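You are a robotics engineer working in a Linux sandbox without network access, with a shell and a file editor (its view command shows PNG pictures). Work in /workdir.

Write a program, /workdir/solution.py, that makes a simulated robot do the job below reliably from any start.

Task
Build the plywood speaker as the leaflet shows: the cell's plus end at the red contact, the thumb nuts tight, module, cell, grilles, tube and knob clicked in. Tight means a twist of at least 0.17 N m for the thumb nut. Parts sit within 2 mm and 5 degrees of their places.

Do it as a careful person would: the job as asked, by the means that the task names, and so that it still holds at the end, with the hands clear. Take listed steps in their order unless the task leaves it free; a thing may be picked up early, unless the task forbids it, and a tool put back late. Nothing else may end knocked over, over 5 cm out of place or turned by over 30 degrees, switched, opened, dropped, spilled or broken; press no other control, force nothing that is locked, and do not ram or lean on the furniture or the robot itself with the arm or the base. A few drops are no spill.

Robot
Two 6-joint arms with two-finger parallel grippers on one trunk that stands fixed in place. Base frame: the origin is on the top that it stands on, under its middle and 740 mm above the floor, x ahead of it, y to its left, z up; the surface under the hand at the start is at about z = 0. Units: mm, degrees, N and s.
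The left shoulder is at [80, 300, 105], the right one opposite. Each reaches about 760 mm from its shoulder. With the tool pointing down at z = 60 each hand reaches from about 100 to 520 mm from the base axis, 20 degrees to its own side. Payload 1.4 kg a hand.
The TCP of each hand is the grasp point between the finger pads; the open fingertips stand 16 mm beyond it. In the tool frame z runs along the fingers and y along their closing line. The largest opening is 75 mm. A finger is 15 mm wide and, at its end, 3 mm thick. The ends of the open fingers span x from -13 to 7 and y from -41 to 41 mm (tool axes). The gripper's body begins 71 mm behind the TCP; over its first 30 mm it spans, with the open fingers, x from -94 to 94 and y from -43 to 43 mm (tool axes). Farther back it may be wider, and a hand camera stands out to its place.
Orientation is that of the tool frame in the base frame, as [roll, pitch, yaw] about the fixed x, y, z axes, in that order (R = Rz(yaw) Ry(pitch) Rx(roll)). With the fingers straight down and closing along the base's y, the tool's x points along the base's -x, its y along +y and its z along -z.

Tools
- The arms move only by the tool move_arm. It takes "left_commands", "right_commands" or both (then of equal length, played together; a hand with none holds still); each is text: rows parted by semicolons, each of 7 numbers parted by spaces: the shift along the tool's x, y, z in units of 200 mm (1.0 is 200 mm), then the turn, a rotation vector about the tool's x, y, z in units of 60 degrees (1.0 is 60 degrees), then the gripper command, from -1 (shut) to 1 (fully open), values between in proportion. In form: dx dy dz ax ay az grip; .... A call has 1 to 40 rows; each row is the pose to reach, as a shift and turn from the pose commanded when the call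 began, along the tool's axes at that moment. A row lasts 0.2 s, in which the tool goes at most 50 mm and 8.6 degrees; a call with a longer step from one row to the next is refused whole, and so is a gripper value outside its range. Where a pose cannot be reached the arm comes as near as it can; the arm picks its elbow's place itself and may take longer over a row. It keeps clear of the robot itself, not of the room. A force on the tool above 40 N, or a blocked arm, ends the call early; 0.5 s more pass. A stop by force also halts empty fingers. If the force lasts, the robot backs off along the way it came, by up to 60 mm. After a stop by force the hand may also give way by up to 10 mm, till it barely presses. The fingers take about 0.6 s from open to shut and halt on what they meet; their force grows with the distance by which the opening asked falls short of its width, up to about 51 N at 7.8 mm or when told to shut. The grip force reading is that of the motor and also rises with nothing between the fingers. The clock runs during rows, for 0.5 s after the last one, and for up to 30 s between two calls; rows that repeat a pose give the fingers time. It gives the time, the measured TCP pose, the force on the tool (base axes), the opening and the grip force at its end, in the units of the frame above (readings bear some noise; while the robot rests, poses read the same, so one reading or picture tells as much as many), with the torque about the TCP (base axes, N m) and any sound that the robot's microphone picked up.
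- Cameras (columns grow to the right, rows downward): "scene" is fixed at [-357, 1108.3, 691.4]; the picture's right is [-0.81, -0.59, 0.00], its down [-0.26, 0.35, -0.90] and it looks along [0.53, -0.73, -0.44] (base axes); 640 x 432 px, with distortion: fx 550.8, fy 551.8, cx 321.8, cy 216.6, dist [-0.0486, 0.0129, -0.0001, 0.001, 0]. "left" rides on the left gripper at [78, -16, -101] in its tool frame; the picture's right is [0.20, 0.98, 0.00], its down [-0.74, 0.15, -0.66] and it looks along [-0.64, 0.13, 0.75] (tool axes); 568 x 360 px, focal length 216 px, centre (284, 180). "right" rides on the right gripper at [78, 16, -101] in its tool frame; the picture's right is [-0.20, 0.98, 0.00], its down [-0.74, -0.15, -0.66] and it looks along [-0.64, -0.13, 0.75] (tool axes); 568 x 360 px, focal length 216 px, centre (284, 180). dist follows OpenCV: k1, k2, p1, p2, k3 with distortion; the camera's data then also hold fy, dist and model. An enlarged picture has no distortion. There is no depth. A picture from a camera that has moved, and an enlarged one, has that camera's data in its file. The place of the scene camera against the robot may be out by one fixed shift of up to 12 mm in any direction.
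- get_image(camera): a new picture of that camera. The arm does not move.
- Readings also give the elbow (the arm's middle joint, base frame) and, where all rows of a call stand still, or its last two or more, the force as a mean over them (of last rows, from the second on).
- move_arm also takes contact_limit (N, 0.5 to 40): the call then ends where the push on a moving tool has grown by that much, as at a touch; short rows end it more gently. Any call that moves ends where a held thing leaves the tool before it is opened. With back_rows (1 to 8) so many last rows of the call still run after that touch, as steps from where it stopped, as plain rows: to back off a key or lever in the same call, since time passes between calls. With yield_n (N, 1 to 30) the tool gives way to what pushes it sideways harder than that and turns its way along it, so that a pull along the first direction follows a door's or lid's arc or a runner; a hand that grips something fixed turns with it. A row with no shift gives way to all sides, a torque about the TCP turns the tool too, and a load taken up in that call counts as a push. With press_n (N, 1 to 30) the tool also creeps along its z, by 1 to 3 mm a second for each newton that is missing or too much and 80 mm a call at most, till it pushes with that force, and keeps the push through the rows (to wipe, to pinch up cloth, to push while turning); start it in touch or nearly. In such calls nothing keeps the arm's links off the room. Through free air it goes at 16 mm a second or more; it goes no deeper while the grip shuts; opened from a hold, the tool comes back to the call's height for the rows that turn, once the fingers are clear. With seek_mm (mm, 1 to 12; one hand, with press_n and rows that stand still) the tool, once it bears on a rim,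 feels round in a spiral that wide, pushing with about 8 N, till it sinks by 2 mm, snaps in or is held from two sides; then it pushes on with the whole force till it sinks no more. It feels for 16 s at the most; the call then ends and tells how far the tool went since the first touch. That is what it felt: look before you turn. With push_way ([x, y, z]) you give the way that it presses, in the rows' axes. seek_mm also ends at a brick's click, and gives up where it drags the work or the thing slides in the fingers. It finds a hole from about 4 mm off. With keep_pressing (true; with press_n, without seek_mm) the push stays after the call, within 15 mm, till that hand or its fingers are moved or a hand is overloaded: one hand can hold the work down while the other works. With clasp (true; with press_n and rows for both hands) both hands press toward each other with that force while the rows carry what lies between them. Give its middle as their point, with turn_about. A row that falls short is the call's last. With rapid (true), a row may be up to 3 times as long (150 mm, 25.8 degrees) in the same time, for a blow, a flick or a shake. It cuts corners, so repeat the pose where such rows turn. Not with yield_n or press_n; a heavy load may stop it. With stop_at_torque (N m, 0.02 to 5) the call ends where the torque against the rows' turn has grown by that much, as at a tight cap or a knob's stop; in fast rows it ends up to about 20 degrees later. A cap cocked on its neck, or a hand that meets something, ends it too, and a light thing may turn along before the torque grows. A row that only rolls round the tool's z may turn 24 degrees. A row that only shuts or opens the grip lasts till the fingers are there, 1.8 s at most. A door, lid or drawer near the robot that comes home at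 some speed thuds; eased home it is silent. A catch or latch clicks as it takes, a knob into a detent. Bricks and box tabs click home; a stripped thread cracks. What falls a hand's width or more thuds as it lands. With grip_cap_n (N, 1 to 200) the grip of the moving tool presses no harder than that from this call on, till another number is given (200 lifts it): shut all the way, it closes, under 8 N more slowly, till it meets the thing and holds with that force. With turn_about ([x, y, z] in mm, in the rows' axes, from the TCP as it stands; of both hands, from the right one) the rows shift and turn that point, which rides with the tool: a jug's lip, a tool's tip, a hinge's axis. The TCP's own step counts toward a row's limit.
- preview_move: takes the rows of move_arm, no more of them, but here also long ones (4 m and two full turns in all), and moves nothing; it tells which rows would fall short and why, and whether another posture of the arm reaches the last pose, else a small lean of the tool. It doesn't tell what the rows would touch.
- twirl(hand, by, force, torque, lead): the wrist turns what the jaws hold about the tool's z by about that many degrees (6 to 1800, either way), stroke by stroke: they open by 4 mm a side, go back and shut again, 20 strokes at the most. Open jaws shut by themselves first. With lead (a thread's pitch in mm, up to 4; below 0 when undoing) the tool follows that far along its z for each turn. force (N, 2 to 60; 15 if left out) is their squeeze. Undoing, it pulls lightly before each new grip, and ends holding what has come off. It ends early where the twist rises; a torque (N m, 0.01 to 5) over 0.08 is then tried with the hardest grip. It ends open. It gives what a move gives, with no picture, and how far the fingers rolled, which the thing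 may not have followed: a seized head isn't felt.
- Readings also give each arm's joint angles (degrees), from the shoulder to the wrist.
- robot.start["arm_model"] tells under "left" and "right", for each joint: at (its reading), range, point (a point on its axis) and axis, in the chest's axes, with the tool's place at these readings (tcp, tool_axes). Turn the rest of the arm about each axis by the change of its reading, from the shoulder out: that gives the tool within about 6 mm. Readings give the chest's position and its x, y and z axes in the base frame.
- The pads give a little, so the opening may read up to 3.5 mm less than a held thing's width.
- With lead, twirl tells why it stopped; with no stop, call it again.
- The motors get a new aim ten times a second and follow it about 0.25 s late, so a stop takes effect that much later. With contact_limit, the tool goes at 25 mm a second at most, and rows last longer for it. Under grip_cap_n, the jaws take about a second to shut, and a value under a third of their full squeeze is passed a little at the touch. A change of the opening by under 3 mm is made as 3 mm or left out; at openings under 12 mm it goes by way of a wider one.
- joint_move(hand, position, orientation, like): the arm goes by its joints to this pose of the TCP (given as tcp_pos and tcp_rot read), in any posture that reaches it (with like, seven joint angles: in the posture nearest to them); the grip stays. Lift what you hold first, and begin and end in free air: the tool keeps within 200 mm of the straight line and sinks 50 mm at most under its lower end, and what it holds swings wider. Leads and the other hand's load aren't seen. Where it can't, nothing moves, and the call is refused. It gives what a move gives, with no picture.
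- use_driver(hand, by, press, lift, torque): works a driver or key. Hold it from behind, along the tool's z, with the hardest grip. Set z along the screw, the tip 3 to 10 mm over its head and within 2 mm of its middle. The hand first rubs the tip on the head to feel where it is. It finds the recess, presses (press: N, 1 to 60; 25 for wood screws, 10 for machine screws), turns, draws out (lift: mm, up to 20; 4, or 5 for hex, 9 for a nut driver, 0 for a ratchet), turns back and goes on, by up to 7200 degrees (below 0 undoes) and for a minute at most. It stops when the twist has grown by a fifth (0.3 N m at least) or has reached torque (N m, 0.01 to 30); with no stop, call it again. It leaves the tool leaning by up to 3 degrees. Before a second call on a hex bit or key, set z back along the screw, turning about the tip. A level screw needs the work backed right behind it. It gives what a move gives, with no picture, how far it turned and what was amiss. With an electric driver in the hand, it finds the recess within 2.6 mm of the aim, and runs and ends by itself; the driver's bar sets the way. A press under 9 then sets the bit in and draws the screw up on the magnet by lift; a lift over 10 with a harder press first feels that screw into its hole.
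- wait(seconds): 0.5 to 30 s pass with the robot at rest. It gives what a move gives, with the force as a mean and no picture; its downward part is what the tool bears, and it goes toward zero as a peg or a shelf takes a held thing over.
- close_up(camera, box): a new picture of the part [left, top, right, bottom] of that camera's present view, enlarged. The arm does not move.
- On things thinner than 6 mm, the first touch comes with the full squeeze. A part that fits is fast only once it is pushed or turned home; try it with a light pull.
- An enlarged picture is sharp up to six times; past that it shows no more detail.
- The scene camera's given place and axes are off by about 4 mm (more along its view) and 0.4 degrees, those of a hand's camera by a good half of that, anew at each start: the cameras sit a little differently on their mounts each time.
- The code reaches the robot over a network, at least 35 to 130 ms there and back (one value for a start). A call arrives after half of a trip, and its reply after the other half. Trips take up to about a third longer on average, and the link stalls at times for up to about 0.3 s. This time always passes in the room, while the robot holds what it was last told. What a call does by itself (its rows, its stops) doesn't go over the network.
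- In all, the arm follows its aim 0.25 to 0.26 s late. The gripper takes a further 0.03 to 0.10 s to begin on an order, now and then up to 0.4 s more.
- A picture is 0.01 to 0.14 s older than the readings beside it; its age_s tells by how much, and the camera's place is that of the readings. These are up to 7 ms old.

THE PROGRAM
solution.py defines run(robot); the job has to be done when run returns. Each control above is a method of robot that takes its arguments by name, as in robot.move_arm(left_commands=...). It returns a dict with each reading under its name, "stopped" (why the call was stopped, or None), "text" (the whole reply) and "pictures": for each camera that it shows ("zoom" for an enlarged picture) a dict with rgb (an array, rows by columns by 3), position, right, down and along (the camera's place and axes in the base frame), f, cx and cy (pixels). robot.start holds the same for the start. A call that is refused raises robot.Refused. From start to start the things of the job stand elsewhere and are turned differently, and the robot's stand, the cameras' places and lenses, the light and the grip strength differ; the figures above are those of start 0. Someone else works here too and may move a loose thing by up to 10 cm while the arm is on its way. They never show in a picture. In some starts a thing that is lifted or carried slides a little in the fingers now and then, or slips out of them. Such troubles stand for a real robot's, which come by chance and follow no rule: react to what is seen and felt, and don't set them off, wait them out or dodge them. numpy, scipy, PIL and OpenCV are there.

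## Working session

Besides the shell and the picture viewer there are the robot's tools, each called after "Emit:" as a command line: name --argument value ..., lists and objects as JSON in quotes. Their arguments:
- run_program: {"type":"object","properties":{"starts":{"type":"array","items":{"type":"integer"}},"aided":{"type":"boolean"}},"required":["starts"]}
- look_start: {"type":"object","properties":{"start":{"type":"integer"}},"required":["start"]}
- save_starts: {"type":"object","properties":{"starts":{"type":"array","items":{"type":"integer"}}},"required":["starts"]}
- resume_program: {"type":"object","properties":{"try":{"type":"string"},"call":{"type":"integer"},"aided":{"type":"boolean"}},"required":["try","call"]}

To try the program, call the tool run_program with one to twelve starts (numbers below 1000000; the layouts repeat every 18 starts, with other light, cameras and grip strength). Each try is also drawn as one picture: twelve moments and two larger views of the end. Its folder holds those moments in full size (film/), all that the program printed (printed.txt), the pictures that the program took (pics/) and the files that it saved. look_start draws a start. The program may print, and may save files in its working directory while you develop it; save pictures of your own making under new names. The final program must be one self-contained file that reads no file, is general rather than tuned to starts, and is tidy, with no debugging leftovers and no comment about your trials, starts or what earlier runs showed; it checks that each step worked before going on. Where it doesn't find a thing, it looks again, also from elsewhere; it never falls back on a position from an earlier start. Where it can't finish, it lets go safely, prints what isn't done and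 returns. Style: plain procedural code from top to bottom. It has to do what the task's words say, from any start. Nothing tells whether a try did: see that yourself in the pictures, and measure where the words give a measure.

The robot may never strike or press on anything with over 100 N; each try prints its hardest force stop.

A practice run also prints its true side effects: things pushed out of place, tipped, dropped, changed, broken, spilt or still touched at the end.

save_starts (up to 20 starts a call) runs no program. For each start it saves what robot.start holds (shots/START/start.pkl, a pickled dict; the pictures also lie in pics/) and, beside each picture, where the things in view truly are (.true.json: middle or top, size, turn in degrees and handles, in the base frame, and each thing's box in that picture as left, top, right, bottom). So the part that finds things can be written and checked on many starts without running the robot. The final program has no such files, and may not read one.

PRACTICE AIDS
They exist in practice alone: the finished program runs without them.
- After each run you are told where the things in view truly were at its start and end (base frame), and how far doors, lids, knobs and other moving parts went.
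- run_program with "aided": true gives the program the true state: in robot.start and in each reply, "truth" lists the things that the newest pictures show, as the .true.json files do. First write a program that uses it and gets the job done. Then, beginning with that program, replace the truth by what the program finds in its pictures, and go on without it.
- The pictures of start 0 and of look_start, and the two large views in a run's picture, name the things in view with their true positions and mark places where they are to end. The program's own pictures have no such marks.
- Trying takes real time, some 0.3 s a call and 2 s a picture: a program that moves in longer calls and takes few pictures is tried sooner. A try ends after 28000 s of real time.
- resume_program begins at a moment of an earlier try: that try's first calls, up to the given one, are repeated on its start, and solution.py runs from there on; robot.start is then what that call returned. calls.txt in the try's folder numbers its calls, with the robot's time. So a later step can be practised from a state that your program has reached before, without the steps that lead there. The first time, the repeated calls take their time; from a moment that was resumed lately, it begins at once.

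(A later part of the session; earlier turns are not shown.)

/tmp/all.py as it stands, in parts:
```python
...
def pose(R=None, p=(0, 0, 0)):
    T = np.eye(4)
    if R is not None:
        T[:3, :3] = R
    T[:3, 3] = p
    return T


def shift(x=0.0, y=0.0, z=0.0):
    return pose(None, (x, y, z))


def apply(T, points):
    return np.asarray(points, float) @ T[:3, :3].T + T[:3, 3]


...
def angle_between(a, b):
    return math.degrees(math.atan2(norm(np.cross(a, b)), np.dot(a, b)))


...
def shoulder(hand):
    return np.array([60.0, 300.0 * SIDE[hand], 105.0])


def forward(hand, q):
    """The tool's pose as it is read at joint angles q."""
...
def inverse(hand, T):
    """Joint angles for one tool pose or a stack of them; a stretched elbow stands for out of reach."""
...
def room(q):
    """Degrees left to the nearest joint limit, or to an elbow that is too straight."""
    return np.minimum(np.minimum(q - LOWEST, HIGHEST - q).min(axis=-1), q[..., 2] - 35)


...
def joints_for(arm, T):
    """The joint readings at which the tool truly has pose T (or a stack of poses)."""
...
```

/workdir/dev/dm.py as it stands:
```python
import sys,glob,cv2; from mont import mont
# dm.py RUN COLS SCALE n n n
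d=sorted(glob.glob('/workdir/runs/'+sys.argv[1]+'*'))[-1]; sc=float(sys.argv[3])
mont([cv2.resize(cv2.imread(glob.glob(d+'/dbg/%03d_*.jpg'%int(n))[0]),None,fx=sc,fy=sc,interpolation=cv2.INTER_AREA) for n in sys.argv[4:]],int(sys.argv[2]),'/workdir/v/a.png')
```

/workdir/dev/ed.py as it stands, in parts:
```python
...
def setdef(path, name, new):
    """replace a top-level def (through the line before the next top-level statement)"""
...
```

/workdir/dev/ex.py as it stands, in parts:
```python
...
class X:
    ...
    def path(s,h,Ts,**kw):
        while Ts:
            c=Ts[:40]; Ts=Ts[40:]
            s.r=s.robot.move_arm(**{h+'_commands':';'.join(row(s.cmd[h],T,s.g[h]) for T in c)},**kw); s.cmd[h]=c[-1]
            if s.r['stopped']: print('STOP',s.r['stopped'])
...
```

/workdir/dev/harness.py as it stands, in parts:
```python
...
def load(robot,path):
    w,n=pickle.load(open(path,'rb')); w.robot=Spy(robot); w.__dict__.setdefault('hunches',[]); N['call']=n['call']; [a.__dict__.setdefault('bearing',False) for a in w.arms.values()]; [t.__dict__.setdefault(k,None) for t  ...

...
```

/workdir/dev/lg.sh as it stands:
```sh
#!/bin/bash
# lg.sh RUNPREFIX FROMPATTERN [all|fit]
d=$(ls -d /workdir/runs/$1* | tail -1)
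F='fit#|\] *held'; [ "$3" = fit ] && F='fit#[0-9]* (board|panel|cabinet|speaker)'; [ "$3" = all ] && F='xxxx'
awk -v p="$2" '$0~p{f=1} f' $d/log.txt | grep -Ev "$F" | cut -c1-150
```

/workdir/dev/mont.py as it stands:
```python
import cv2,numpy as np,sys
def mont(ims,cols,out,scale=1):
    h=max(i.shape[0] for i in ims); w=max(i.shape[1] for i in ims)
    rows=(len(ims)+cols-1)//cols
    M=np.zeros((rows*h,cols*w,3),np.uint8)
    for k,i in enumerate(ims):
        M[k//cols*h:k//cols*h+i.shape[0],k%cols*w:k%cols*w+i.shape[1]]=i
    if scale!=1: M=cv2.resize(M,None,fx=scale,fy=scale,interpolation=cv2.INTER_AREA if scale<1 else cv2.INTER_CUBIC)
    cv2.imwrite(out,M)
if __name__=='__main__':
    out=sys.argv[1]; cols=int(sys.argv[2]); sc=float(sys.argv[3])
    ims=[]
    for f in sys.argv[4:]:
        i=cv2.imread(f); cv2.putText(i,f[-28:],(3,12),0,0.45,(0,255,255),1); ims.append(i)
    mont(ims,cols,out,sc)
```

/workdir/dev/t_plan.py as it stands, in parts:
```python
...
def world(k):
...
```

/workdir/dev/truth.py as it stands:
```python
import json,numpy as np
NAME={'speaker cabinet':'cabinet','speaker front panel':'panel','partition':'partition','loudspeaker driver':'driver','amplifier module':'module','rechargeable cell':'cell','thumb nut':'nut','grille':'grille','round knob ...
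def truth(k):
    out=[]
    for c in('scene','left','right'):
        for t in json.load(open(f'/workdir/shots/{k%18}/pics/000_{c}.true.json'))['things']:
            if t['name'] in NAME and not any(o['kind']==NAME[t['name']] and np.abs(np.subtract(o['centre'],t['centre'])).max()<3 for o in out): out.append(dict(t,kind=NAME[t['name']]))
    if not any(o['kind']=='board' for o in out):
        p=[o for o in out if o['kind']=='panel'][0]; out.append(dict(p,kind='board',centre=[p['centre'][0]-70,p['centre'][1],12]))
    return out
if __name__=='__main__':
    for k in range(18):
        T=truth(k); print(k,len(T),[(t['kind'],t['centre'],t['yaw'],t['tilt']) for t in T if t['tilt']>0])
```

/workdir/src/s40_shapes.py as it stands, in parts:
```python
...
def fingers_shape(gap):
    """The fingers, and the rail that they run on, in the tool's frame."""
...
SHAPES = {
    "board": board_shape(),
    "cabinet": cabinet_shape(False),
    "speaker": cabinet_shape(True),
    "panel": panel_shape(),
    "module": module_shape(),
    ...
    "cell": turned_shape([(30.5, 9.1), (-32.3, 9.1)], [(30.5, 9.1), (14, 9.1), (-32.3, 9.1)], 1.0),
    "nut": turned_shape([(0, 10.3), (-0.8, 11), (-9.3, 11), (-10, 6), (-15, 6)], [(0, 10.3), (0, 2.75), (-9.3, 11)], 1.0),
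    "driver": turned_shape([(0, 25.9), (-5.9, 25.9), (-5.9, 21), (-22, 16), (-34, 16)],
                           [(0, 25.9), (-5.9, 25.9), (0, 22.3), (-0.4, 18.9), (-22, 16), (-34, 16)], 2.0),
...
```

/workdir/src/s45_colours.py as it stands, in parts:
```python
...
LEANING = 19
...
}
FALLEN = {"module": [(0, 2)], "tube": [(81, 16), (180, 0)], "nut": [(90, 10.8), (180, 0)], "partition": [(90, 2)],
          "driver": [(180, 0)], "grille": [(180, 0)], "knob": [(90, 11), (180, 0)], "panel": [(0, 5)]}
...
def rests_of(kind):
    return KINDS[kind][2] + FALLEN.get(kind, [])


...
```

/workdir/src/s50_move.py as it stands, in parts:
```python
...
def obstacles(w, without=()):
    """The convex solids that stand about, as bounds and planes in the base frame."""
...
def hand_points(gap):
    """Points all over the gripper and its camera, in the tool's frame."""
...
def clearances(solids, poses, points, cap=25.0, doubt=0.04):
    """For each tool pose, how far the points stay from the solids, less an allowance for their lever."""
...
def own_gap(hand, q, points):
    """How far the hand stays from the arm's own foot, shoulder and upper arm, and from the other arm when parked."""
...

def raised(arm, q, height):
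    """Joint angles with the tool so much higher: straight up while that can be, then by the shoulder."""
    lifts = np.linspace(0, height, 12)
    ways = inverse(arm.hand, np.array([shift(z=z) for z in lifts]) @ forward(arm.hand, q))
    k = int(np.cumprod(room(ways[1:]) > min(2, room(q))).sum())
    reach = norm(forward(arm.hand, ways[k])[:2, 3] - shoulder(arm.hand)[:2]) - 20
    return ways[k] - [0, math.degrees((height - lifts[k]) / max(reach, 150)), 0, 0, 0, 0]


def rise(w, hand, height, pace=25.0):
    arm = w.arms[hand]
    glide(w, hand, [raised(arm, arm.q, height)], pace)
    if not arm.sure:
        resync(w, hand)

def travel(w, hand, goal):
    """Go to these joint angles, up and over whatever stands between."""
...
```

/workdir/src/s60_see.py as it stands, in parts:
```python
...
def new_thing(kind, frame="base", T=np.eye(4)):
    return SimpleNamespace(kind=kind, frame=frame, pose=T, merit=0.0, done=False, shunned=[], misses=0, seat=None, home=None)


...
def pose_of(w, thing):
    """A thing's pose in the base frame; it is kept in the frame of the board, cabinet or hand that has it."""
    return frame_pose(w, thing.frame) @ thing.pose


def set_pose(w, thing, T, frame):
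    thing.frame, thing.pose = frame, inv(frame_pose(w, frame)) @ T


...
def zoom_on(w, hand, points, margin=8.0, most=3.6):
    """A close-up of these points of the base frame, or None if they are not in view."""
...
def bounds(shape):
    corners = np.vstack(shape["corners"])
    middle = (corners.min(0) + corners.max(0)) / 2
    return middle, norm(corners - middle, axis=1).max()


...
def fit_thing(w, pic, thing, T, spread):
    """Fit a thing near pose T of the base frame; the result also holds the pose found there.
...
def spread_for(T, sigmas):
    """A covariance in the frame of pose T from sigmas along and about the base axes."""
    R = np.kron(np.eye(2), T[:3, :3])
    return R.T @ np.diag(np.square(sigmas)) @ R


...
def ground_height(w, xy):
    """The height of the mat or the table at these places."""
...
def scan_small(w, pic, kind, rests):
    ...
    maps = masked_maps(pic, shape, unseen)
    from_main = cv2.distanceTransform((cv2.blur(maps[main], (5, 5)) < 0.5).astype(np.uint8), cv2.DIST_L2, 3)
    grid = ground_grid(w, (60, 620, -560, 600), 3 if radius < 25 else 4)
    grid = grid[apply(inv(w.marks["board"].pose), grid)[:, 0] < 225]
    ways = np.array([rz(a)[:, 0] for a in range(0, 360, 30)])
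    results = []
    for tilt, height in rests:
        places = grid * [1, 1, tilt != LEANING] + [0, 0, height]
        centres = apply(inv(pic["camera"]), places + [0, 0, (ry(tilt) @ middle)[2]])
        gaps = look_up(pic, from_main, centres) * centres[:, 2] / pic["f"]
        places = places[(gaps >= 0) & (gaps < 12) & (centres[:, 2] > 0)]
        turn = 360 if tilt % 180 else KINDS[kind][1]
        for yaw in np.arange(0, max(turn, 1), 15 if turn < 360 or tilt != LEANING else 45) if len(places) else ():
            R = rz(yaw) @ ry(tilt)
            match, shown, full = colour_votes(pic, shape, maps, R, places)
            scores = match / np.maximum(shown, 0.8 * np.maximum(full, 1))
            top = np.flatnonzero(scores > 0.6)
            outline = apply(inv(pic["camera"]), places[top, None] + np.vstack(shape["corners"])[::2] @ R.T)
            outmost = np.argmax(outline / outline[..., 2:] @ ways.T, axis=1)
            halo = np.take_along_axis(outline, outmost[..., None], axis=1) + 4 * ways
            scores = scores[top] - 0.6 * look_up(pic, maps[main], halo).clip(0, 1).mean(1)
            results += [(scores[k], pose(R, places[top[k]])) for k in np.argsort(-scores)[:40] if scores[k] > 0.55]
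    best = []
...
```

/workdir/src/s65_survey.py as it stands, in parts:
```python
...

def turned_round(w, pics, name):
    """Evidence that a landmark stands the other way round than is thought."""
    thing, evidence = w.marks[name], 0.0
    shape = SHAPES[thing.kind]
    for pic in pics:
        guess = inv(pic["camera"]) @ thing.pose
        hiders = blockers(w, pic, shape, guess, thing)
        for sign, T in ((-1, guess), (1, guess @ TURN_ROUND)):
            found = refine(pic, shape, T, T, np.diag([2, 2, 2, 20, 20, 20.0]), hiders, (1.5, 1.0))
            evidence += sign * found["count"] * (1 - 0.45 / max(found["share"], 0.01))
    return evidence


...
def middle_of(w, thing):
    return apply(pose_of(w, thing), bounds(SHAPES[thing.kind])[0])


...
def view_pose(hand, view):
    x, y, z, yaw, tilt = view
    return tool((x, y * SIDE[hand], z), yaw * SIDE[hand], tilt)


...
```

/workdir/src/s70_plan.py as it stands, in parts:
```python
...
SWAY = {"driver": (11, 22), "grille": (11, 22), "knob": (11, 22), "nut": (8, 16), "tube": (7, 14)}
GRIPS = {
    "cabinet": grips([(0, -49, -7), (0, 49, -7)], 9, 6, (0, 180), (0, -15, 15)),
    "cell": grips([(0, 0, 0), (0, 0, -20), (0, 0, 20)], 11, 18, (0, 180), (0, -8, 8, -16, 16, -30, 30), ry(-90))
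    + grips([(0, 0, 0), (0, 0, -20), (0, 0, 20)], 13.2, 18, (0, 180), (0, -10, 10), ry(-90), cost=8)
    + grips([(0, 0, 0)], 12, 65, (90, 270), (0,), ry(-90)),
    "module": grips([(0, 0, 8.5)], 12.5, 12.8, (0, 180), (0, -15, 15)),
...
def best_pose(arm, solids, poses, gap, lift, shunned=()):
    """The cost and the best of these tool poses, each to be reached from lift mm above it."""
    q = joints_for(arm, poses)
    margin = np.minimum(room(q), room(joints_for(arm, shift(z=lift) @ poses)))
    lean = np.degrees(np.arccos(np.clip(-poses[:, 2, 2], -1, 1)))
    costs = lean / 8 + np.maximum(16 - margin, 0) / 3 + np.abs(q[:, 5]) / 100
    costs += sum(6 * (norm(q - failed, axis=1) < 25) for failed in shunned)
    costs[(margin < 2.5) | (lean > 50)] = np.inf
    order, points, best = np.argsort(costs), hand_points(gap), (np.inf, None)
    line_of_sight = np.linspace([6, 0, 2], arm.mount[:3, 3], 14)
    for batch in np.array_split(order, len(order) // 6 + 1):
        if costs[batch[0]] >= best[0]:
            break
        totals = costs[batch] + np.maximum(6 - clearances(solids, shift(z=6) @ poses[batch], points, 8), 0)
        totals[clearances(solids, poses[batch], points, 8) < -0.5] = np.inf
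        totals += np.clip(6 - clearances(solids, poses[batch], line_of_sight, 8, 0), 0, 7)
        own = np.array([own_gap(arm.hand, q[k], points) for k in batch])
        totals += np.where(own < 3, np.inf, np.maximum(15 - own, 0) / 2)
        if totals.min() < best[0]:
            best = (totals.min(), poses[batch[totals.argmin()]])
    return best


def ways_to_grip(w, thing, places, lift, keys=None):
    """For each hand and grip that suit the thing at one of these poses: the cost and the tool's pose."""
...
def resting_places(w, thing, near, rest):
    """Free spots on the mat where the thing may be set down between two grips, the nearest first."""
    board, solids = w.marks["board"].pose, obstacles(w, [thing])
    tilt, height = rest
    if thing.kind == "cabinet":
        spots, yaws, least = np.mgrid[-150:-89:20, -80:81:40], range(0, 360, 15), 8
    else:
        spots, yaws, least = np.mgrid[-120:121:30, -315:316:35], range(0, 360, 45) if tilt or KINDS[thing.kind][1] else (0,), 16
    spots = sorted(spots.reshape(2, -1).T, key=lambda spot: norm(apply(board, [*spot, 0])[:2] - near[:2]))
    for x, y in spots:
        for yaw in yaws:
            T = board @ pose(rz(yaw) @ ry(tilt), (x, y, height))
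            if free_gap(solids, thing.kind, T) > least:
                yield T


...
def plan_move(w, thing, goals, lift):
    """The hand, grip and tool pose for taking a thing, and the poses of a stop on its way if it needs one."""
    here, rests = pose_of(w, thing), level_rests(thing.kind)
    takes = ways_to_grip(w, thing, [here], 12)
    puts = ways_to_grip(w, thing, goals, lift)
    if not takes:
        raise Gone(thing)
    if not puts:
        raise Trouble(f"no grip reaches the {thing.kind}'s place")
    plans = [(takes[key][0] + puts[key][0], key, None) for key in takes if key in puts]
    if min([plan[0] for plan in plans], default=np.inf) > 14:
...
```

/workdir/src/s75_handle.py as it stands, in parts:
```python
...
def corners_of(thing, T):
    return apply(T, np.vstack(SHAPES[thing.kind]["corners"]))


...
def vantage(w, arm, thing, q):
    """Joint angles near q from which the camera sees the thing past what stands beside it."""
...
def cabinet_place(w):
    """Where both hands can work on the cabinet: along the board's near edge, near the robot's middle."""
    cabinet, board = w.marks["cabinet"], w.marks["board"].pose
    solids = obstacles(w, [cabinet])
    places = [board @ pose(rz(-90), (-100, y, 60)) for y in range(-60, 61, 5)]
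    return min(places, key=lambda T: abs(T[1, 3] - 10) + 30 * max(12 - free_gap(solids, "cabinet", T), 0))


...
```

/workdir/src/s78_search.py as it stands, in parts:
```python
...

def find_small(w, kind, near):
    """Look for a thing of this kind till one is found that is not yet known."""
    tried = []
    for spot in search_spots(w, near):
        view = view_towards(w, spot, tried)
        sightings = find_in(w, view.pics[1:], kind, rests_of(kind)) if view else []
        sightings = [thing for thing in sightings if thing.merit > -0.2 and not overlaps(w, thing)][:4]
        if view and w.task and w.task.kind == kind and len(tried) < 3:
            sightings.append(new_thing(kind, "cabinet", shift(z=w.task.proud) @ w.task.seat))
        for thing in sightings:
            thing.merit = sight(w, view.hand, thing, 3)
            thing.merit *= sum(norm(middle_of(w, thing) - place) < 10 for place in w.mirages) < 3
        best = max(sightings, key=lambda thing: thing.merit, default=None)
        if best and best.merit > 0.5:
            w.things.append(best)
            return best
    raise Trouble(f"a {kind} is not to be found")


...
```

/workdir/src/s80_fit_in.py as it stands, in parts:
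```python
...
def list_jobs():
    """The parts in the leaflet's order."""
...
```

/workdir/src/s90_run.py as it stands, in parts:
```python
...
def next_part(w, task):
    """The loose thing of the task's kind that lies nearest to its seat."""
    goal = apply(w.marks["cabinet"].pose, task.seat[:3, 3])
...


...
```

```bash
cd /workdir/dev; grep -E "fit#.*module|FOUND" ../runs/041_start36/log.txt | cut -c1-62 | head -12 | paste - -; python3 dm.py 041_start36 3 0.62 $(grep -E "fit#.*module" ../runs/041_start36/log.txt | sed 's/.*fit#\([0-9]*\).*/\1/' | sed -n '1p;4p;9p'); grep -h "left the tool" -B6 ../runs/041_start39/log.txt | grep -v "fit#" | cut -c1-110; grep "PLAN cell" ../runs/041_start39/log.txt
```

```text
[101] FOUND cell (262.4 338.3 21.0) tilt 90 merit 0.73	[136] fit#80 module z3.5 e0.24 c0.12 n77 s1.8 d (-4.2 -4.7 0.8
[136] fit#81 module z3.5 e0.23 c0.16 n74 s1.3 d (1.0 0.0 0.2) 	[145]  fit#88 module z3.6 e0.74 c0.92 n258 s4.1 d (2.6 -1.1 1.
[145]  fit#89 module z3.6 e0.42 c0.56 n128 s2.0 d (4.3 -2.2 0.	[146] FOUND module (205.8 340.2 14.2) tilt 17 merit 0.68
[149] fit#96 module z3.5 e0.71 c0.95 n236 s0.5 d (-0.7 -0.1 0.	[149] fit#97 module z3.5 e0.41 c0.53 n121 s2.2 d (5.3 -1.1 0.1
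[152] fit#100 module z3.5 e0.64 c0.88 n204 s0.4 d (0.0 -0.2 0.	[152] fit#101 module z3.5 e0.36 c0.76 n97 s3.6 d (3.2 0.0 0.1)
[157]  fit#102 module z3.1 e0.72 c0.76 n151 s4.1 d (0.3 2.7 0.	[157]  fit#103 module z3.1 e0.72 c0.68 n152 s1.1 d (-0.4 1.4 2
[110] settle True tol 0.8 (-0.0 0.3 -0.2) (-0.1 0.2 0.2)
[111] open_to 0 gap 16.5 force 54
[113] held (-0.2 0.0 10.8) z (-1.000 0.009 0.008) gap 16.5
[114]     ! move_arm stopped in row 5 (left hand): the held thing left the tool; the commanded pose is now the
[114] PRINT trouble: stopped in row 5 (left hand): the held thing left the tool; the commanded pose is now the
[73] PLAN cell (188 264 21) left cost 15.5 lean 0 stop (307 278 21) t=100
[101] PLAN cell (308 276 21) left cost 1.6 lean 0 stop None t=148
[127] PLAN cell (319 274 21) left cost 1.6 lean 0 stop None t=174
```

View /workdir/v/a.png

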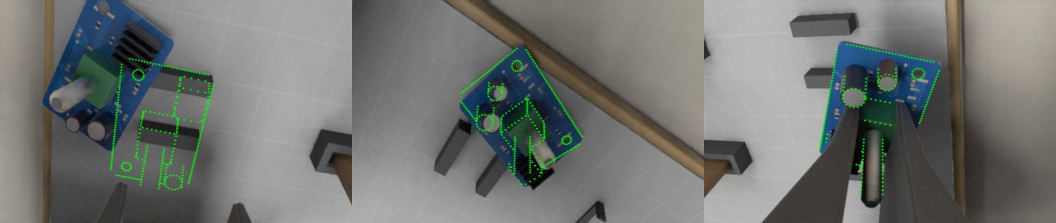

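```bash
cd /workdir; dev/lg.sh 041_start36 "FOUND module" all | awk -F'[][]' '$2<=180' | grep -v "board\|panel\|cabinet\|TRACE" | cut -c1-125| sed -n '2,3p;8,30p'; cd dev; python3 - <<'EOF'
from lib import *
for n in (88,96,100):
    d=pickle.load(open(f'/workdir/runs/041_start36/dbg/{n:03d}.pkl','rb')); T=inv(d['board'])@d['pic']['camera']@d['T']; print(np.round(T[:3,3],1),'up in module frame',np.round(T[2,:3],3))
EOF
```

```text
[146] PLAN module (206 340 14) left cost 14.3 lean 17 stop (222 337 21) t=182
[147] travel left (200.6 342.7 83.8) q (-41 -30 138 64 75 31) miss (-0.3 0.3 0.0 -0.2 -0.5 -0.2)
[152] fit#101 module z3.5 e0.36 c0.76 n97 s3.6 d (3.2 0.0 0.1) (-0.1 -0.3 6.6)
[154] settle True tol 0.8 (-0.1 -0.6 0.6) (-0.1 0.2 0.0)
[155] open_to 0 gap 12.3 force 51
[157]  fit#102 module z3.1 e0.72 c0.76 n151 s4.1 d (0.3 2.7 0.7) (-1.1 0.9 -1.2)
[157]  fit#103 module z3.1 e0.72 c0.68 n152 s1.1 d (-0.4 1.4 2.4) (-1.8 1.2 -1.4)
[157] held (-3.3 0.4 20.7) z (-0.026 -0.008 -1.000) gap 12.3
[158] travel left (221.0 340.5 58.0) q (-0 -22 138 66 87 -88) miss (0.0 0.1 0.3 -0.2 -0.1 -0.4)
[160]  fit#106 module z3.1 e0.72 c0.95 n150 s4.2 d (0.4 -2.6 0.9) (1.8 -0.4 -0.1)
[160]  fit#107 module z3.1 e0.74 c1.00 n158 s1.1 d (0.2 -1.1 2.5) (3.2 -0.3 -0.2)
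[160] held (-3.3 0.3 20.7) z (-0.028 -0.009 -1.000) gap 12.0
[161] settle True tol 2.0 (0.5 -1.0 -1.1) (-0.1 -0.0 0.2)
[162] dip 5 (221.9 339.3 40.4) (-2.0 -0.6 4.8)
[164] open_to 31 gap 31.1 force 0
[167] fit#110 module z3.4 e0.37 c0.49 n123 s1.3 d (-2.4 0.2 -0.5) (-3.1 3.3 -1.2)
[167] fit#111 module z3.4 e0.38 c0.58 n125 s1.1 d (-1.3 -0.5 -0.0) (-0.4 -0.1 0.6)
[167] PLAN module (222 335 21) left cost 1.0 lean 0 stop None t=215
[168] travel left (222.2 336.9 92.1) q (-26 -19 128 72 90 66) miss (-0.1 0.4 -0.2 -0.0 0.2 0.3)
[170] fit#113 module z3.6 e0.31 c0.62 n87 s1.7 d (-2.4 3.3 -0.2) (-4.7 3.2 -1.1)
[170] fit#114 module z3.6 e0.34 c0.60 n108 s1.6 d (-1.6 -0.8 -0.1) (0.4 -0.1 1.2)
[170] PRINT trouble: the module is not where it was
[173]  travel left (191.7 325.1 138.7) q (-10 -34 125 75 91 9) miss (0.0 -0.4 0.1 0.1 -0.0 -0.1)
[179]  travel left (260.2 333.9 137.0) q (-9 -18 117 68 87 -9) miss (0.4 -0.0 0.4 -0.1 -0.1 0.2)
[-137.2  213.3    5. ] up in module frame [-0.01  0.28  0.96]
[-137.2  213.6    4.4] up in module frame [-0.02  0.27  0.96]
[-137.1  213.5    4.7] up in module frame [-0.01  0.28  0.96]
```

```bash
cd /workdir; grep -v "fit#" runs/041_start37/log.txt | awk -F'[][]' '$2>=155 && $2<=172' | cut -c1-210 | head -7;  grep -v "fit#" runs/041_start37/log.txt | awk -F'[][]' '$2>=520 && $2<=640' | grep -v "TRACE\|held (\|shake" | cut -c1-112 | head -44
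```

```text
[156] open_to 25 gap 24.8 force 0
[158] SAVED 00 call 158 t 179.1
[158] ===== cell t=179 wall 955
[158] PLAN cell (138 279 21) left cost 35.0 lean 29 stop (255 290 21) t=179
[159]     ! move_arm None ["left hand out of reach, approached as far as the arm can: row 10 (row 10: the arm would meet the robot's body; short by 6.0 mm and 1.0 degrees)"] 
[159] PRINT trouble: the arm cannot get there
[161]    ! move_arm None ["left hand out of reach, approached as far as the arm can: row 2 (row 2: the arm would meet the robot's body; short by 8.0 mm and 7.0 degrees)"] 
[522]  watch (-0.20 -0.59 5.35)(0.2 -0.1 -0.1)
[522] lower_in True
[524] open_to 40 gap 39.8 force 0
[527] FINAL nut (-0.11 -0.36 5.38)(-0.0 0.1 0.0)
[527] SAVED 07 call 527 t 672.6
[527] ===== nut t=673 wall 1688
[527] PLAN nut (142 -271 11) right cost 84.3 lean 30 stop (287 -164 22) t=673
[528]     ! move_arm None ["right hand out of reach, approached as far as the arm can: row 20 (row 20: the arm w
[528] PRINT trouble: the arm cannot get there
[531] PLAN nut (142 -271 11) right cost 84.5 lean 30 stop (287 -164 22) t=690
[532] travel right (146.1 -274.9 57.3) q (-16 -3 137 76 79 20) miss (0.0 0.4 -0.1 -0.2 0.1 -0.2)
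[535] settle True tol 1.5 (-0.1 -0.9 -1.6) (-0.1 0.5 -0.1)
[543] settle False tol 0.8 (-3.8 0.7 3.2) (0.2 1.7 0.5)
[543] PRINT trouble: the fingers do not get to the nut
[545] PLAN nut (143 -264 11) right cost 87.1 lean 30 stop (287 -164 22) t=713
[546] travel right (151.8 -264.5 56.3) q (4 3 131 76 84 11) miss (0.0 0.3 -0.4 -0.6 0.0 0.1)
[549] settle True tol 1.5 (-0.1 0.1 -1.3) (0.0 0.1 -0.2)
[557] settle False tol 0.8 (-1.9 -0.1 2.6) (0.1 0.2 -0.2)
[558] open_to 0 gap 20.3 force 54
[561] travel right (274.2 -175.8 46.0) q (19 -29 152 17 70 -17) miss (0.2 0.8 -0.3 0.5 -0.1 -0.2)
[564] settle True tol 2.0 (1.5 0.4 -0.8) (-0.1 0.2 0.1)
[565] dip 5 (277.2 -175.6 28.6) (-5.9 -2.9 7.5)
[567] open_to 34 gap 34.4 force 0
[570] PLAN nut (282 -168 22) left cost 25.8 lean 44 stop (286 -24 26) t=751
[571] travel right (240.2 -369.8 160.5) q (-18 -5 102 85 91 -9) miss (0.1 0.4 -0.4 0.4 0.2 0.3)
[572] travel left (283.6 -166.0 57.1) q (56 48 56 61 48 -74) miss (0.2 1.0 -0.9 0.5 0.4 -0.2)
[577] settle True tol 1.5 (-1.1 -0.7 -0.4) (-0.1 0.1 -0.0)
[582] settle True tol 0.8 (0.2 -0.5 0.7) (-0.1 -0.2 0.1)
[583] open_to 0 gap 20.3 force 54
[586] travel left (291.5 -17.8 49.7) q (37 34 88 63 61 77) miss (-0.0 -0.0 0.2 0.0 0.3 0.2)
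[589] settle True tol 2.0 (0.9 -0.3 0.4) (0.0 -0.1 0.0)
[590] dip 5 (292.7 -18.2 30.9) (-2.4 1.1 1.6)
[592] open_to 39 gap 39.4 force 0
[595] PLAN nut (289 -23 26) right cost 0.3 lean 0 stop None t=795
[596] travel left (238.8 369.6 160.4) q (-18 -7 103 83 92 -5) miss (0.1 -0.8 0.5 -0.3 0.0 0.3)
[597] travel right (287.8 -19.9 61.4) q (50 30 81 68 90 -1) miss (0.3 -0.8 0.7 -1.1 -0.2 0.3)
[603] settle True tol 1.5 (-0.8 -0.8 0.2) (-0.1 0.4 -0.2)
[607] settle True tol 0.8 (-0.1 -0.7 0.1) (0.0 0.2 -0.1)
[608] open_to 0 gap 20.5 force 54
[611] travel right (145.9 -113.2 118.6) q (63 -5 110 74 90 2) miss (-0.2 -0.5 0.4 -0.5 -0.0 0.0)
[613] watch (-0.00 0.94 22.11)(0.5 0.7 -0.2)
[617] settle True tol 0.45 (0.2 0.3 0.1) (-0.0 -0.1 2.7)
[619] watch (-0.16 -0.36 12.38)(0.2 0.5 2.8)
[620]  dip 5.0 (145.0 -113.2 104.9) (-0.4 -1.5 2.3)
```

```bash
cd /workdir; grep -v "fit#" runs/041_start37/log.txt | awk -F'[][]' '$2>=621 && $2<=665' | grep -v "TRACE\|shake\|settle" | cut -c1-112 | head -20; cd dev; python3 dm.py 041_start37 3 0.62 $(grep -E "^\[(613|63[0-9])\].*fit#.*(nut|speaker z3)" ../runs/041_start37/log.txt | sed 's/.*fit#\([0-9]*\).*/\1/' | sed -n '1p;2p;4p'); grep -E "^\[(613|619|62[0-9]|630)\].*fit#" ../runs/041_start37/log.txt | cut -c1-100
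```

```text
[621]  sink (1.5) (145.0 -113.3 104.8) F (0.1 2.7 5.9) clicks 2
[623]  sink (1.5) (144.7 -113.4 104.3) F (-0.5 -0.2 8.3) clicks 2
[625]  sink (1.5) (144.8 -113.6 104.2) F (-0.9 -1.2 9.3) clicks 2
[628]   held (-0.1 0.9 5.6) z (-0.000 0.000 -1.000) gap 20.5
[628]  watch (0.41 -0.02 8.59)(0.2 0.7 -0.1)
[628] lower_in False
[629] held_fast False (145.2 -113.1 111.9)
[632]  held (-0.2 0.8 5.5) z (-0.003 0.000 -1.000) gap 20.5
[632] watch (0.38 0.16 13.40)(-0.3 -0.2 -0.0)
[640]  held (-0.2 0.8 5.5) z (-0.001 -0.001 -1.000) gap 20.5
[640] watch (-0.47 0.32 12.53)(-0.3 -0.0 3.9)
[641]  dip 5.0 (145.2 -112.4 105.0) (-0.1 -1.4 2.5)
[642]  sink (1.5) (145.4 -112.9 104.9) F (0.3 1.7 6.3) clicks 2
[644]  sink (1.5) (145.1 -112.7 104.6) F (0.2 0.8 9.1) clicks 2
[646]  sink (1.5) (145.1 -112.7 104.7) F (0.7 1.5 8.9) clicks 2
[649]   held (-0.1 0.8 5.5) z (-0.001 -0.001 -1.000) gap 20.5
[649]  watch (-0.03 0.26 8.90)(0.1 0.2 0.2)
[649] lower_in False
[650] held_fast False (145.9 -112.3 112.4)
[653]  held (-0.2 0.8 5.6) z (-0.004 0.001 -1.000) gap 20.5
[613]  fit#376 speaker z3.5 e0.90 c1.00 n178 s1.7 d (0.6 0.7 0.1) (0.3 0.3 0.1)
[613]   fit#377 nut z3.5 e0.65 c0.75 n58 s2.4 d (-0.9 0.1 -0.4) (-0.0 -0.0 -0.0)
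[613]   fit#378 nut z3.5 e0.69 c0.71 n59 s1.4 d (0.2 0.9 -2.9) (4.6 -2.7 0.0)
[619]  fit#381 speaker z3.5 e0.90 c1.00 n174 s2.0 d (0.8 0.7 0.1) (0.4 0.2 0.0)
[619]   fit#382 nut z3.5 e0.61 c0.78 n53 s2.8 d (-1.0 0.0 -0.5) (-0.2 0.1 0.0)
[619]   fit#383 nut z3.5 e0.64 c0.77 n55 s1.4 d (0.2 1.6 -3.2) (-0.3 0.1 -0.0)
[627]   fit#384 speaker z1.0 e0.71 c1.00 n177 s2.2 d (0.1 0.3 -0.0) (0.5 -0.5 0.0)
[627]   fit#385 board z1.0 e0.83 c0.76 n159 s2.1 d (-0.3 -1.4 0.5) (0.1 -0.1 0.2)
[628]   fit#386 speaker z3.5 e0.86 c1.00 n162 s2.5 d (0.6 0.7 -0.1) (0.3 -0.6 -0.3)
[628]    fit#387 nut z3.5 e0.63 c0.78 n55 s2.9 d (-1.0 0.0 -0.5) (-0.1 0.0 -0.0)
[628]    fit#388 nut z3.5 e0.65 c0.78 n56 s1.4 d (0.3 1.5 -3.1) (-0.1 -0.1 -0.0)
```

View /workdir/v/a.png

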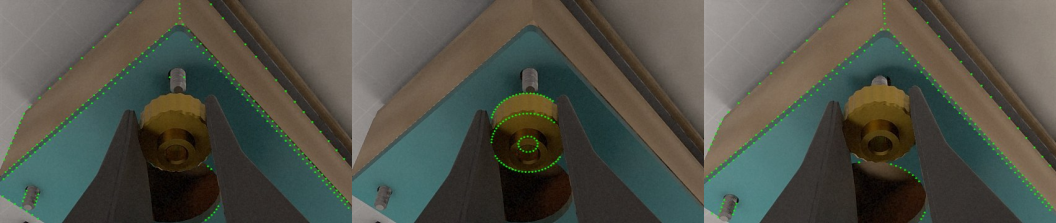

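```bash
cd /workdir/dev; L=../runs/041_start37/log.txt; grep FOUND $L | cut -c1-70; grep -E "^\[(53[2-9]|56[89]|570)\].*fit#.* nut" $L | cut -c1-62 | paste - -; python3 dm.py 041_start37 3 0.62 $(grep -E "^\[(53[2-9]|56[89]|570|599|59[45])\].*fit#.* nut" $L | sed 's/.*fit#\([0-9]*\).*/\1/' | sed -n '2p;6p;8p'); grep "robot's body" $L | sed 's/.*left hand\|.*right hand//' | cut -c58-160; head -30 selfcol.py | cut -c1-220
```

```text
[133] FOUND nut (141.9 -270.6 11.3) tilt 180 merit 0.72
[534] fit#325 nut z3.6 e0.83 c1.00 n78 s1.6 d (1.6 7.2 -0.8) (	[534] fit#326 nut z3.6 e0.83 c1.00 n78 s0.6 d (0.0 0.0 -0.1) (
[537] fit#328 nut z3.6 e0.80 c1.00 n75 s0.6 d (-0.7 -0.2 -0.3)	[537] fit#329 nut z3.6 e0.71 c1.00 n67 s0.3 d (-0.1 0.1 -0.0) 
[570] fit#344 nut z3.6 e0.75 c0.99 n71 s1.4 d (-5.9 -3.0 -0.3)	[570] fit#345 nut z3.6 e0.75 c0.99 n70 s0.3 d (-0.5 -0.4 -0.0)
row 10: the arm would meet the robot's body; short by 6.0 mm and 1.0 degrees)"] 
ow 2: the arm would meet the robot's body; short by 8.0 mm and 7.0 degrees)"] 
ow 1: the arm would meet the robot's body; short by 4.0 mm and 3.0 degrees)"] 
ow 1: the arm would meet the robot's body; short by 4.0 mm and 3.0 degrees)"] 
ow 2: the arm would meet the robot's body; short by 7.0 mm and 6.0 degrees)"] 
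ow 1: the arm would meet the robot's body; short by 3.0 mm and 2.0 degrees)"] 
row 20: the arm would meet the robot's body; short by 4.0 mm and 1.0 degrees)"] 
from lib import *
from scipy.optimize import differential_evolution
o=[e for e in pickle.load(open('../runs/014_start2/prev.pkl','rb')) if 'joint' not in e[3]]
bad=np.array(['body' in e[3] for e in o]); P=hand_points(75); cam=P[:,0]>40
# points in the foot's frame (mirrored), and in the frame of the swinging shoulder
A=np.array([(apply(T,P)-shoulder(h)*[1,1,0])*[1,SIDE[h],1] for h,T,q,t in o]); Q=np.array([e[2] for e in o])
C=np.array([(apply(T,[92,-16*SIDE[h],-110])-shoulder(h)*[1,1,0])*[1,SIDE[h],1] for h,T,q,t in o])
cg=np.array([camera_gap(h,q[None],T[None])[0] for h,T,q,t in o])
R=np.hypot(A[...,0],A[...,1]); Rc=np.hypot(C[:,0],C[:,1])
def g(p,parts=False):
    bx,by,bz,r,hz,cr,ch,u=p
    a=np.maximum(np.maximum(np.abs(A[:,~cam,0])-bx,np.abs(A[:,~cam,1])-by),A[:,~cam,2]-bz).min(1)
    b=np.maximum(R[:,~cam]-r,A[:,~cam,2]-hz).min(1); c=np.maximum(Rc-cr,C[:,2]-ch)
    G=np.c_[a,b,c,cg-u]; return G if parts else G.min(1)
def loss(p): return np.log1p(np.exp(np.clip(np.where(bad,1,-1)*g(p)/2.5,-30,8))).sum()
r=differential_evolution(loss,[(20,90),(20,140),(0,100),(20,90),(40,200),(30,130),(60,230),(30,110)],maxiter=60,popsize=10,seed=1,tol=1e-3)
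print(r.x,r.fun); G=g(r.x,True); d=G.min(1); print('false ok',np.sort(d[bad&(d>0)]),'false bad',np.sort(d[~bad&(d<0)])); print(np.bincount(G[d<0].argmin(1)))
for i in np.flatnonzero(bad&(d>6)): print(Q[i].round(),G[i].round(),C[i].round(),re.search(r'short by [\d.]+',o[i][3])[0] if (re:=__import__('re')) else 0)
```

View /workdir/v/a.png

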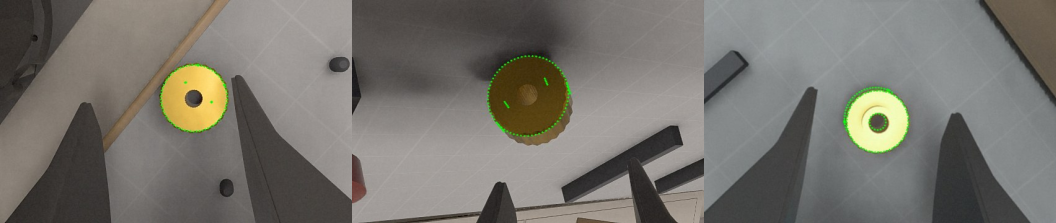

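```bash
cd /workdir; cat > /tmp/e8.py <<'EOF'
import sys; sys.path.insert(0,'dev'); from ed import *
sub('src/s40_shapes.py','''(-15, 6)], [(0, 10.3), (0, 2.75), (-9.3, 11)], 1.0),''','''(-15, 6)],
                        [(0, 10.3), (0, 2.75), (-9.3, 11), (-15, 6), (-15, 2.75)], 1.0),''')
sub('src/s45_colours.py','FALLEN = {"module": [(0, 2)],','FALLEN = {"module": [(16, 4.7)],')
setdef('src/s45_colours.py','level_rests','''def mat_rests(kind):
    """The ways in which a thing can be set down on the mat, without its holder."""
    return FALLEN[kind] if kind in ("module", "panel") else [rest for rest in rests_of(kind) if rest[0] != LEANING]


def tipped(kind, yaw, tilt):
    """The turn of a thing that rests at this tilt; the module tips over its long edge."""
    return rz(yaw) @ ry(tilt) @ rz(90 * (kind == "module"))
''')
for f in ('s70_plan','s75_handle'):
    p=f'src/{f}.py'; s=open(p).read().replace('level_rests','mat_rests'); open(p,'w').write(s)
sub('src/s60_see.py','(ry(tilt) @ middle)[2]','(tipped(kind, 0, tilt) @ middle)[2]')
sub('src/s60_see.py','R = rz(yaw) @ ry(tilt)\n','R = tipped(kind, yaw, tilt)\n')
sub('src/s70_plan.py','pose(rz(yaw) @ ry(tilt), (x, y, height))','pose(tipped(thing.kind, yaw, tilt), (x, y, height))')
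sub('src/s65_survey.py','''evidence += sign * found["count"] * (1 - 0.45 / max(found["share"], 0.01))''','''evidence += sign * support(found)''')
sub('src/s65_survey.py','''def turned_round(w, pics, name):''','''def support(found):
    """How many more edges speak for a fit than against it."""
    return found["count"] * (1 - 0.45 / max(found["share"], 0.01))


def turned_round(w, pics, name):''')
sub('src/s78_search.py','''def find_small(w, kind, near):''','''def best_rest(w, pic, thing):
    """Of all the ways in which a round thing may rest where it is seen, the one that the picture bears out best."""
    eye, middle, centre = pic["camera"][:3, 3], middle_of(w, thing), bounds(SHAPES[thing.kind])[0]
    poses = [pose_of(w, thing)]
    for tilt, height in rests_of(thing.kind):
        level = height + ground_height(w, middle[None, :2])[0] * (tilt != LEANING) + (ry(tilt) @ centre)[2]
        place = eye + (middle - eye) * (level - eye[2]) / (middle[2] - eye[2])
        poses += [pose(tipped(thing.kind, yaw, tilt), place) @ shift(*-centre) for yaw in range(0, 360 if tilt % 180 else 1, 30)]
    fits = [fit_thing(w, pic, thing, T, spread_for(T, [3, 3, 0.7, 1, 1, 10])) for T in poses]
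    return max(fits, key=lambda found: (support(found) + 4 * found["pose"][2, 2]) * found["colour"])["pose"]


def find_small(w, kind, near):''')
sub('src/s78_search.py','''        if best and best.merit > 0.5:
''','''        if best and best.merit > 0.5:
            if kind in SWAY and best.frame == "board":
                set_pose(w, best, best_rest(w, zoom_on(w, view.hand, corners_of(best, pose_of(w, best)), 16), best), "board")
''')
EOF
python3 /tmp/e8.py; cd dev; export OMP_NUM_THREADS=1; cat > t_rest.py <<'EOF'
from lib import *
import lib,sys
def loadpic(path):
    d=pickle.load(open(path,'rb')); p=dict(d['pic'],rgb=cv2.imdecode(d['jpg'],1)); fb=[b for b in d['blockers'] if b[0]=='fingers'][0]; p['fingers']=(fingers_shape(d['gap']),fb[1],fb[2]); return d,p
if __name__=='__main__':
  w,_=pickle.load(open('/workdir/runs/041_start37/state_07.pkl','rb')); w.things=[]
  for n in sys.argv[1:]:
    d,p=loadpic(f'/workdir/runs/041_start37/dbg/{int(n):03d}.pkl'); w.marks['board'].pose=d['board']
    th=new_thing('nut','base',p['camera']@d['T']); R=[]; _f=lib.fit_thing
    lib.fit_thing=lambda *a:(R.append(_f(*a)),R[-1])[1]
    T=best_rest(w,p,th); lib.fit_thing=_f
    print(n,'was %.0f now %.0f'%(angle_between(th.pose[:3,2],[0,0,1]),angle_between(T[:3,2],[0,0,1])),sorted([(round(support(f)),round(angle_between(f['pose'][:3,2],[0,0,1])),round(f['colour'],1)) for f in R])[::-1][:5])
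EOF
python3 t_rest.py 325 328 344 $(grep -E "^\[(13[0-3]|59[45]|599)\].*fit#.* nut" ../runs/041_start37/log.txt | sed 's/.*fit#\([0-9]*\).*/\1/' | sed -n '1p;3p;5p;7p')
python3 - <<'EOF'
from lib import *
import lib
for st,kind,seat in (('00','cell',0),('07','nut',7)):
    w,_=pickle.load(open(f'/workdir/runs/041_start37/state_{st}.pkl','rb')); t=list_jobs()[seat]; th=next_part(w,t); p=plan_move(w,th,[w.marks['cabinet'].pose@t.seat],t.entry+4); arm=w.arms[p.hand]; h=p.hand
    def glide(w,hand,way,pace=0):
        for a,b in zip([arm.q]+way,way):
            print(' leg',b.round(),[round(own_gap(h,a+(b-a)*s,hand_points(40))) for s in np.linspace(0,1,12)])
    lib.glide=glide; arm.sure=True
    height = corners_of(th, pose_of(w,th))[:, 2].max() - apply(p.tool, [0, 0, 16])[2]
    print(kind,arm.q.round(),joints_for(arm,p.tool).round(),own_gap(h,joints_for(arm,p.tool),hand_points(24))); travel(w,h,vantage(w,arm,th,raised(arm, joints_for(arm, p.tool), height + 18)))
EOF
```

```text
325 was 179 now 1 [(44, 1, 1.0), (21, 179, 1.0), (20, 179, 1.0), (-5, 90, 0.8), (-8, 90, 0.8)]
328 was 180 now 2 [(48, 2, 1.0), (16, 178, 1.0), (14, 179, 1.0), (-9, 89, 0.8), (-11, 90, 0.8)]
344 was 90 now 89 [(32, 89, 1.0), (31, 89, 1.0), (31, 89, 1.0), (30, 89, 1.0), (10, 90, 1.0)]
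42 was 179 now 1 [(37, 1, 0.9), (12, 179, 0.8), (12, 92, 0.8), (11, 90, 0.5), (10, 179, 0.8)]
47 was 89 now 1 [(36, 1, 0.9), (32, 90, 0.5), (21, 89, 0.8), (13, 90, 0.8), (11, 89, 0.9)]
362 was 5 now 5 [(24, 179, 1.0), (19, 5, 1.0), (16, 4, 1.0), (-13, 90, 0.5), (-15, 90, 0.5)]
366 was 1 now 1 [(29, 1, 1.0), (28, 1, 1.0), (24, 180, 1.0), (-5, 90, 0.6), (-7, 91, 0.9)]
cell [ 77.  15.  88.  76.  90. -10.] [ 26.  -0. 138.  72.  85. -46.] 2.6127458382174282
 leg [ 26. -15. 130.  85.  85. -46.] [99, 91, 84, 78, 72, 65, 63, 59, 53, 39, 20, 0]
 leg [ 26.  -4. 133.  80.  85. -46.] [0, 0, 0, 0, 0, 0, 0, -1, -1, -2, -2, -3]
nut [69. 45. 40. 80. 90. -2.] [-16.   2. 141.  67.  79.  20.] 6.428507981417752
 leg [69. 44. 37. 82. 90. -2.] [26, 26, 26, 27, 27, 27, 27, 27, 28, 28, 28, 28]
 leg [-16. -24. 131.  86.  79.  20.] [28, 72, 105, 105, 101, 96, 89, 80, 70, 60, 37, 2]
 leg [-16.  -3. 137.  76.  79.  20.] [2, 4, 5, 6, 6, 6, 5, 5, 4, 3, 2, 0]
```

```bash
cd /workdir; cat > /tmp/e9.py <<'EOF'
import sys; sys.path.insert(0,'dev'); from ed import *
sub('src/s78_search.py','support(found) + 4 * found','support(found) + 2 * found')
setdef('src/s50_move.py','raised','''def raised(arm, q, height):
    """Joint angles with the tool so much higher: straight up while that can be, then by the shoulder.

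    Close to the arm's own foot the way slants outward."""
    lifts, T, points = np.linspace(0, height, 12), forward(arm.hand, q), hand_points(arm.gap)
    outward = T[:2, 3] - shoulder(arm.hand)[:2]
    for slant in (0, 0.25, 0.5) if height > 17 and norm(outward) < 170 else (0,):
        ways = inverse(arm.hand, np.array([shift(*(outward / norm(outward) * slant * z), z) for z in lifts]) @ T)
        if own_gap(arm.hand, ways[-1], points) > 10:
            break
    k = int(np.cumprod(room(ways[1:]) > min(2, room(q))).sum())
    reach = norm(forward(arm.hand, ways[k])[:2, 3] - shoulder(arm.hand)[:2]) - 20
    return ways[k] - [0, math.degrees((height - lifts[k]) / max(reach, 150)), 0, 0, 0, 0]
''')
sub('src/s70_plan.py','''    q = joints_for(arm, poses)
    margin = np.minimum(room(q), room(joints_for(arm, shift(z=lift) @ poses)))
''','''    q, above = joints_for(arm, poses), joints_for(arm, shift(z=lift) @ poses)
    margin = np.minimum(room(q), room(above))
''')
sub('src/s70_plan.py','''        own = np.array([own_gap(arm.hand, q[k], points) for k in batch])
        totals += np.where(own < 3, np.inf, np.maximum(15 - own, 0) / 2)
''','''        own = np.array([min(own_gap(arm.hand, joints[k], points) for joints in (q, above)) for k in batch])
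        totals += np.where(own < 1, np.inf, np.maximum(15 - own, 0) ** 2 / 12)
''')
EOF
python3 /tmp/e9.py; cd dev; export OMP_NUM_THREADS=1; cat > t_own.py <<'EOF'
from t_plan import *
import lib
for k,kind,seat in ((1,'cell',0),(15,'cell',0),(1,'nut',7),(2,'nut',7),(3,'cell',0)):
    w=world(k); w.marks['cabinet'].pose=cabinet_place(w); t=list_jobs()[seat]
    for h in SIDE: w.arms[h].q=joints_for(w.arms[h],view_pose(h,PARKED)); w.arms[h].sure=True
    th=min([x for x in w.things if x.kind==kind],key=lambda x:norm(np.abs(middle_of(w,x)[:2])-[60,300])); h='left' if kind=='cell' else 'right'; arm=w.arms[h]
    ways=ways_to_grip(w,th,[pose_of(w,th)],12); print(k,kind,middle_of(w,th).round())
    for key,(c,T) in sorted(ways.items(),key=lambda x:x[1][0])[:3]:
        q=joints_for(w.arms[key[0]],T); g=GRIPS[kind][key[1]]; print('  ',key,'cost %.0f lean %.0f'%(c,angle_between(T[:3,2],[0,0,-1])),'grip',inv(g.pose)[:3,3].round(),q.round(),'own',[round(own_gap(key[0],raised(arm,q,z),hand_points(30))) for z in (0.1,16,24,40,100)],'clear %.1f'%clearances(obstacles(w,[th]),T[None],hand_points(g.width+4),8)[0])
EOF
python3 t_own.py
```

```text
1 cell [143. 279.  20.]
   ('left', 22) cost 13 lean 21 grip [20. -0. 14.] [ 26.  -7. 139.  68.  82. -46.] own [10, 10, 15, 19, 31] clear 0.3
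   ('left', 52) cost 19 lean 22 grip [20. -0. 17.] [ 28.  -5. 137.  69.  83. -45.] own [12, 12, 18, 22, 33] clear 1.4
   ('left', 51) cost 22 lean 35 grip [20. -0. 13.] [ 13.   3. 134.  74.  73. -62.] own [16, 16, 22, 26, 20] clear 0.0
15 cell [148. 311.  20.]
   ('left', 45) cost 20 lean 35 grip [-0.  0. 13.] [ 14.   0. 137.  78.  87. -85.] own [11, 11, 22, 22, 20] clear 0.0
   ('left', 48) cost 23 lean 35 grip [-20.   0.  13.] [ -6.   1. 136.  77.  99.  78.] own [5, 5, 17, 24, 14] clear 0.0
   ('left', 53) cost 30 lean 31 grip [20. -0. 10.] [ 11.  -6. 139.  77.  79. -88.] own [4, 4, 16, 18, 19] clear -0.1
1 nut [ 146. -265.   19.]
   ('right', 3) cost 6 lean 30 grip [2. 0. 6.] [  1.   5. 136.  69.  83.  13.] own [12, 12, 18, 22, 31] clear 1.8
2 nut [ 144. -236.   19.]
   ('right', 1) cost 3 lean 15 grip [1. 0. 5.] [ 25.  -8. 139.  64.  87.  14.] own [16, 18, 20, 23, 30] clear 3.4
   ('right', 3) cost 5 lean 30 grip [2. 0. 6.] [ 17.   7. 133.  69.  82.  15.] own [25, 25, 25, 25, 28] clear 1.9
3 cell [191. 269.  20.]
   ('left', 7) cost 1 lean 5 grip [-0.  0. 11.] [ 19. -17. 141.  59.  87. -38.] own [20, 20, 23, 30, 49] clear 4.1
   ('left', 8) cost 2 lean 9 grip [ 0. -0. 11.] [ 24.  -9. 137.  61.  91. -34.] own [23, 27, 35, 38, 54] clear 3.5
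   ('left', 9) cost 2 lean 9 grip [ 0.  0. 11.] [ 14. -24. 144.  57.  82. -43.] own [19, 19, 19, 21, 46] clear 3.2
```

```bash
cd /workdir; L=runs/041_start45/log.txt; grep -E "^\[54\] nut" $L | cut -c1-70; grep -E "PLAN nut|FOUND|PRINT|PRESSED|thud" $L | cut -c1-90 | head -24;  grep -E "^\[(37[5-7]|46[5-7])\].*fit#.* nut" $L | cut -c1-90; cd dev;  python3 dm.py 041_start45 3 0.55 $(grep -E "^\[(37[5-7]|46[5-7]|56[0-2])\].*fit#.* nut" ../$L | sed 's/.*fit#\([0-9]*\).*/\1/' | sed -n '1p;3p;5p')
```

```text
[54] nut (290.8 -88.0 26.0) yaw -0.0 tilt 0.0 merit 1.3
[54] nut (311.1 -198.5 26.0) yaw 0.0 tilt 0.0 merit 1.1
[54] nut (226.0 -92.1 26.0) yaw 0.0 tilt 0.0 merit 0.7
[54] nut (244.2 -247.4 26.0) yaw -0.0 tilt 0.0 merit 0.6
[162] PRESSED module clicked True
[293] PLAN nut (226 -92 26) left cost 1.8 lean 0 stop None t=363
[333] PLAN nut (291 -88 26) left cost 1.8 lean 0 stop None t=408
[373] PLAN nut (311 -199 26) right cost 1.7 lean 0 stop None t=454
[377] PRINT trouble: the nut is not where it was
[404] FOUND nut (321.1 -265.3 21.7) tilt 90 merit 0.64
[404] PLAN nut (244 -247 26) right cost 1.8 lean 0 stop None t=486
[439] PLAN nut (321 -265 22) right cost 65.3 lean 0 stop (256 -207 22) t=525
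[464] PLAN nut (321 -248 22) right cost 66.5 lean 10 stop (257 -207 22) t=565
[467] PRINT trouble: the nut is not where it was
[538] FOUND nut (313.9 -250.1 21.7) tilt 90 merit 0.64
[538] PLAN nut (314 -250 22) right cost 63.7 lean 0 stop (287 -242 22) t=659
[545] PLAN nut (311 -251 26) right cost 14.6 lean 23 stop None t=694
[548] PLAN nut (314 -252 26) right cost 15.3 lean 26 stop None t=702
[551] PLAN nut (314 -251 22) right cost 63.9 lean 1 stop (287 -242 22) t=709
[562] PRINT trouble: the nut is not seen in the fingers
[575] PLAN nut (316 -245 22) right cost 29.1 lean 24 stop (316 -171 26) t=758
[578] PRINT trouble: the nut is not where it was
[592] FOUND nut (309.8 -252.3 21.4) tilt 98 merit 0.57
[592] PLAN nut (310 -252 21) right cost 64.3 lean 8 stop (287 -242 22) t=780
[598] PRINT trouble: the nut is not where it was
[744] PRINT trouble: a nut is not to be found
[780] FOUND nut (326.9 -285.5 -0.6) tilt 177 merit 0.69
[780] PRINT trouble: the nut is not where it was
[377] fit#246 nut z3.6 e0.05 c0.00 n6 s0.6 d (0.5 0.3 -0.7) (-0.5 0.5 0.0)
[377] fit#247 nut z3.6 e0.05 c0.00 n6 s0.3 d (-0.0 -0.1 0.0) (0.0 -0.0 -0.0)
[467] fit#314 nut z3.6 e0.46 c0.91 n49 s3.0 d (-3.3 1.5 0.4) (-0.2 5.5 -11.7)
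[467] fit#315 nut z3.6 e0.36 c0.91 n39 s1.2 d (0.3 -0.5 0.1) (-0.1 -0.1 -1.9)
```

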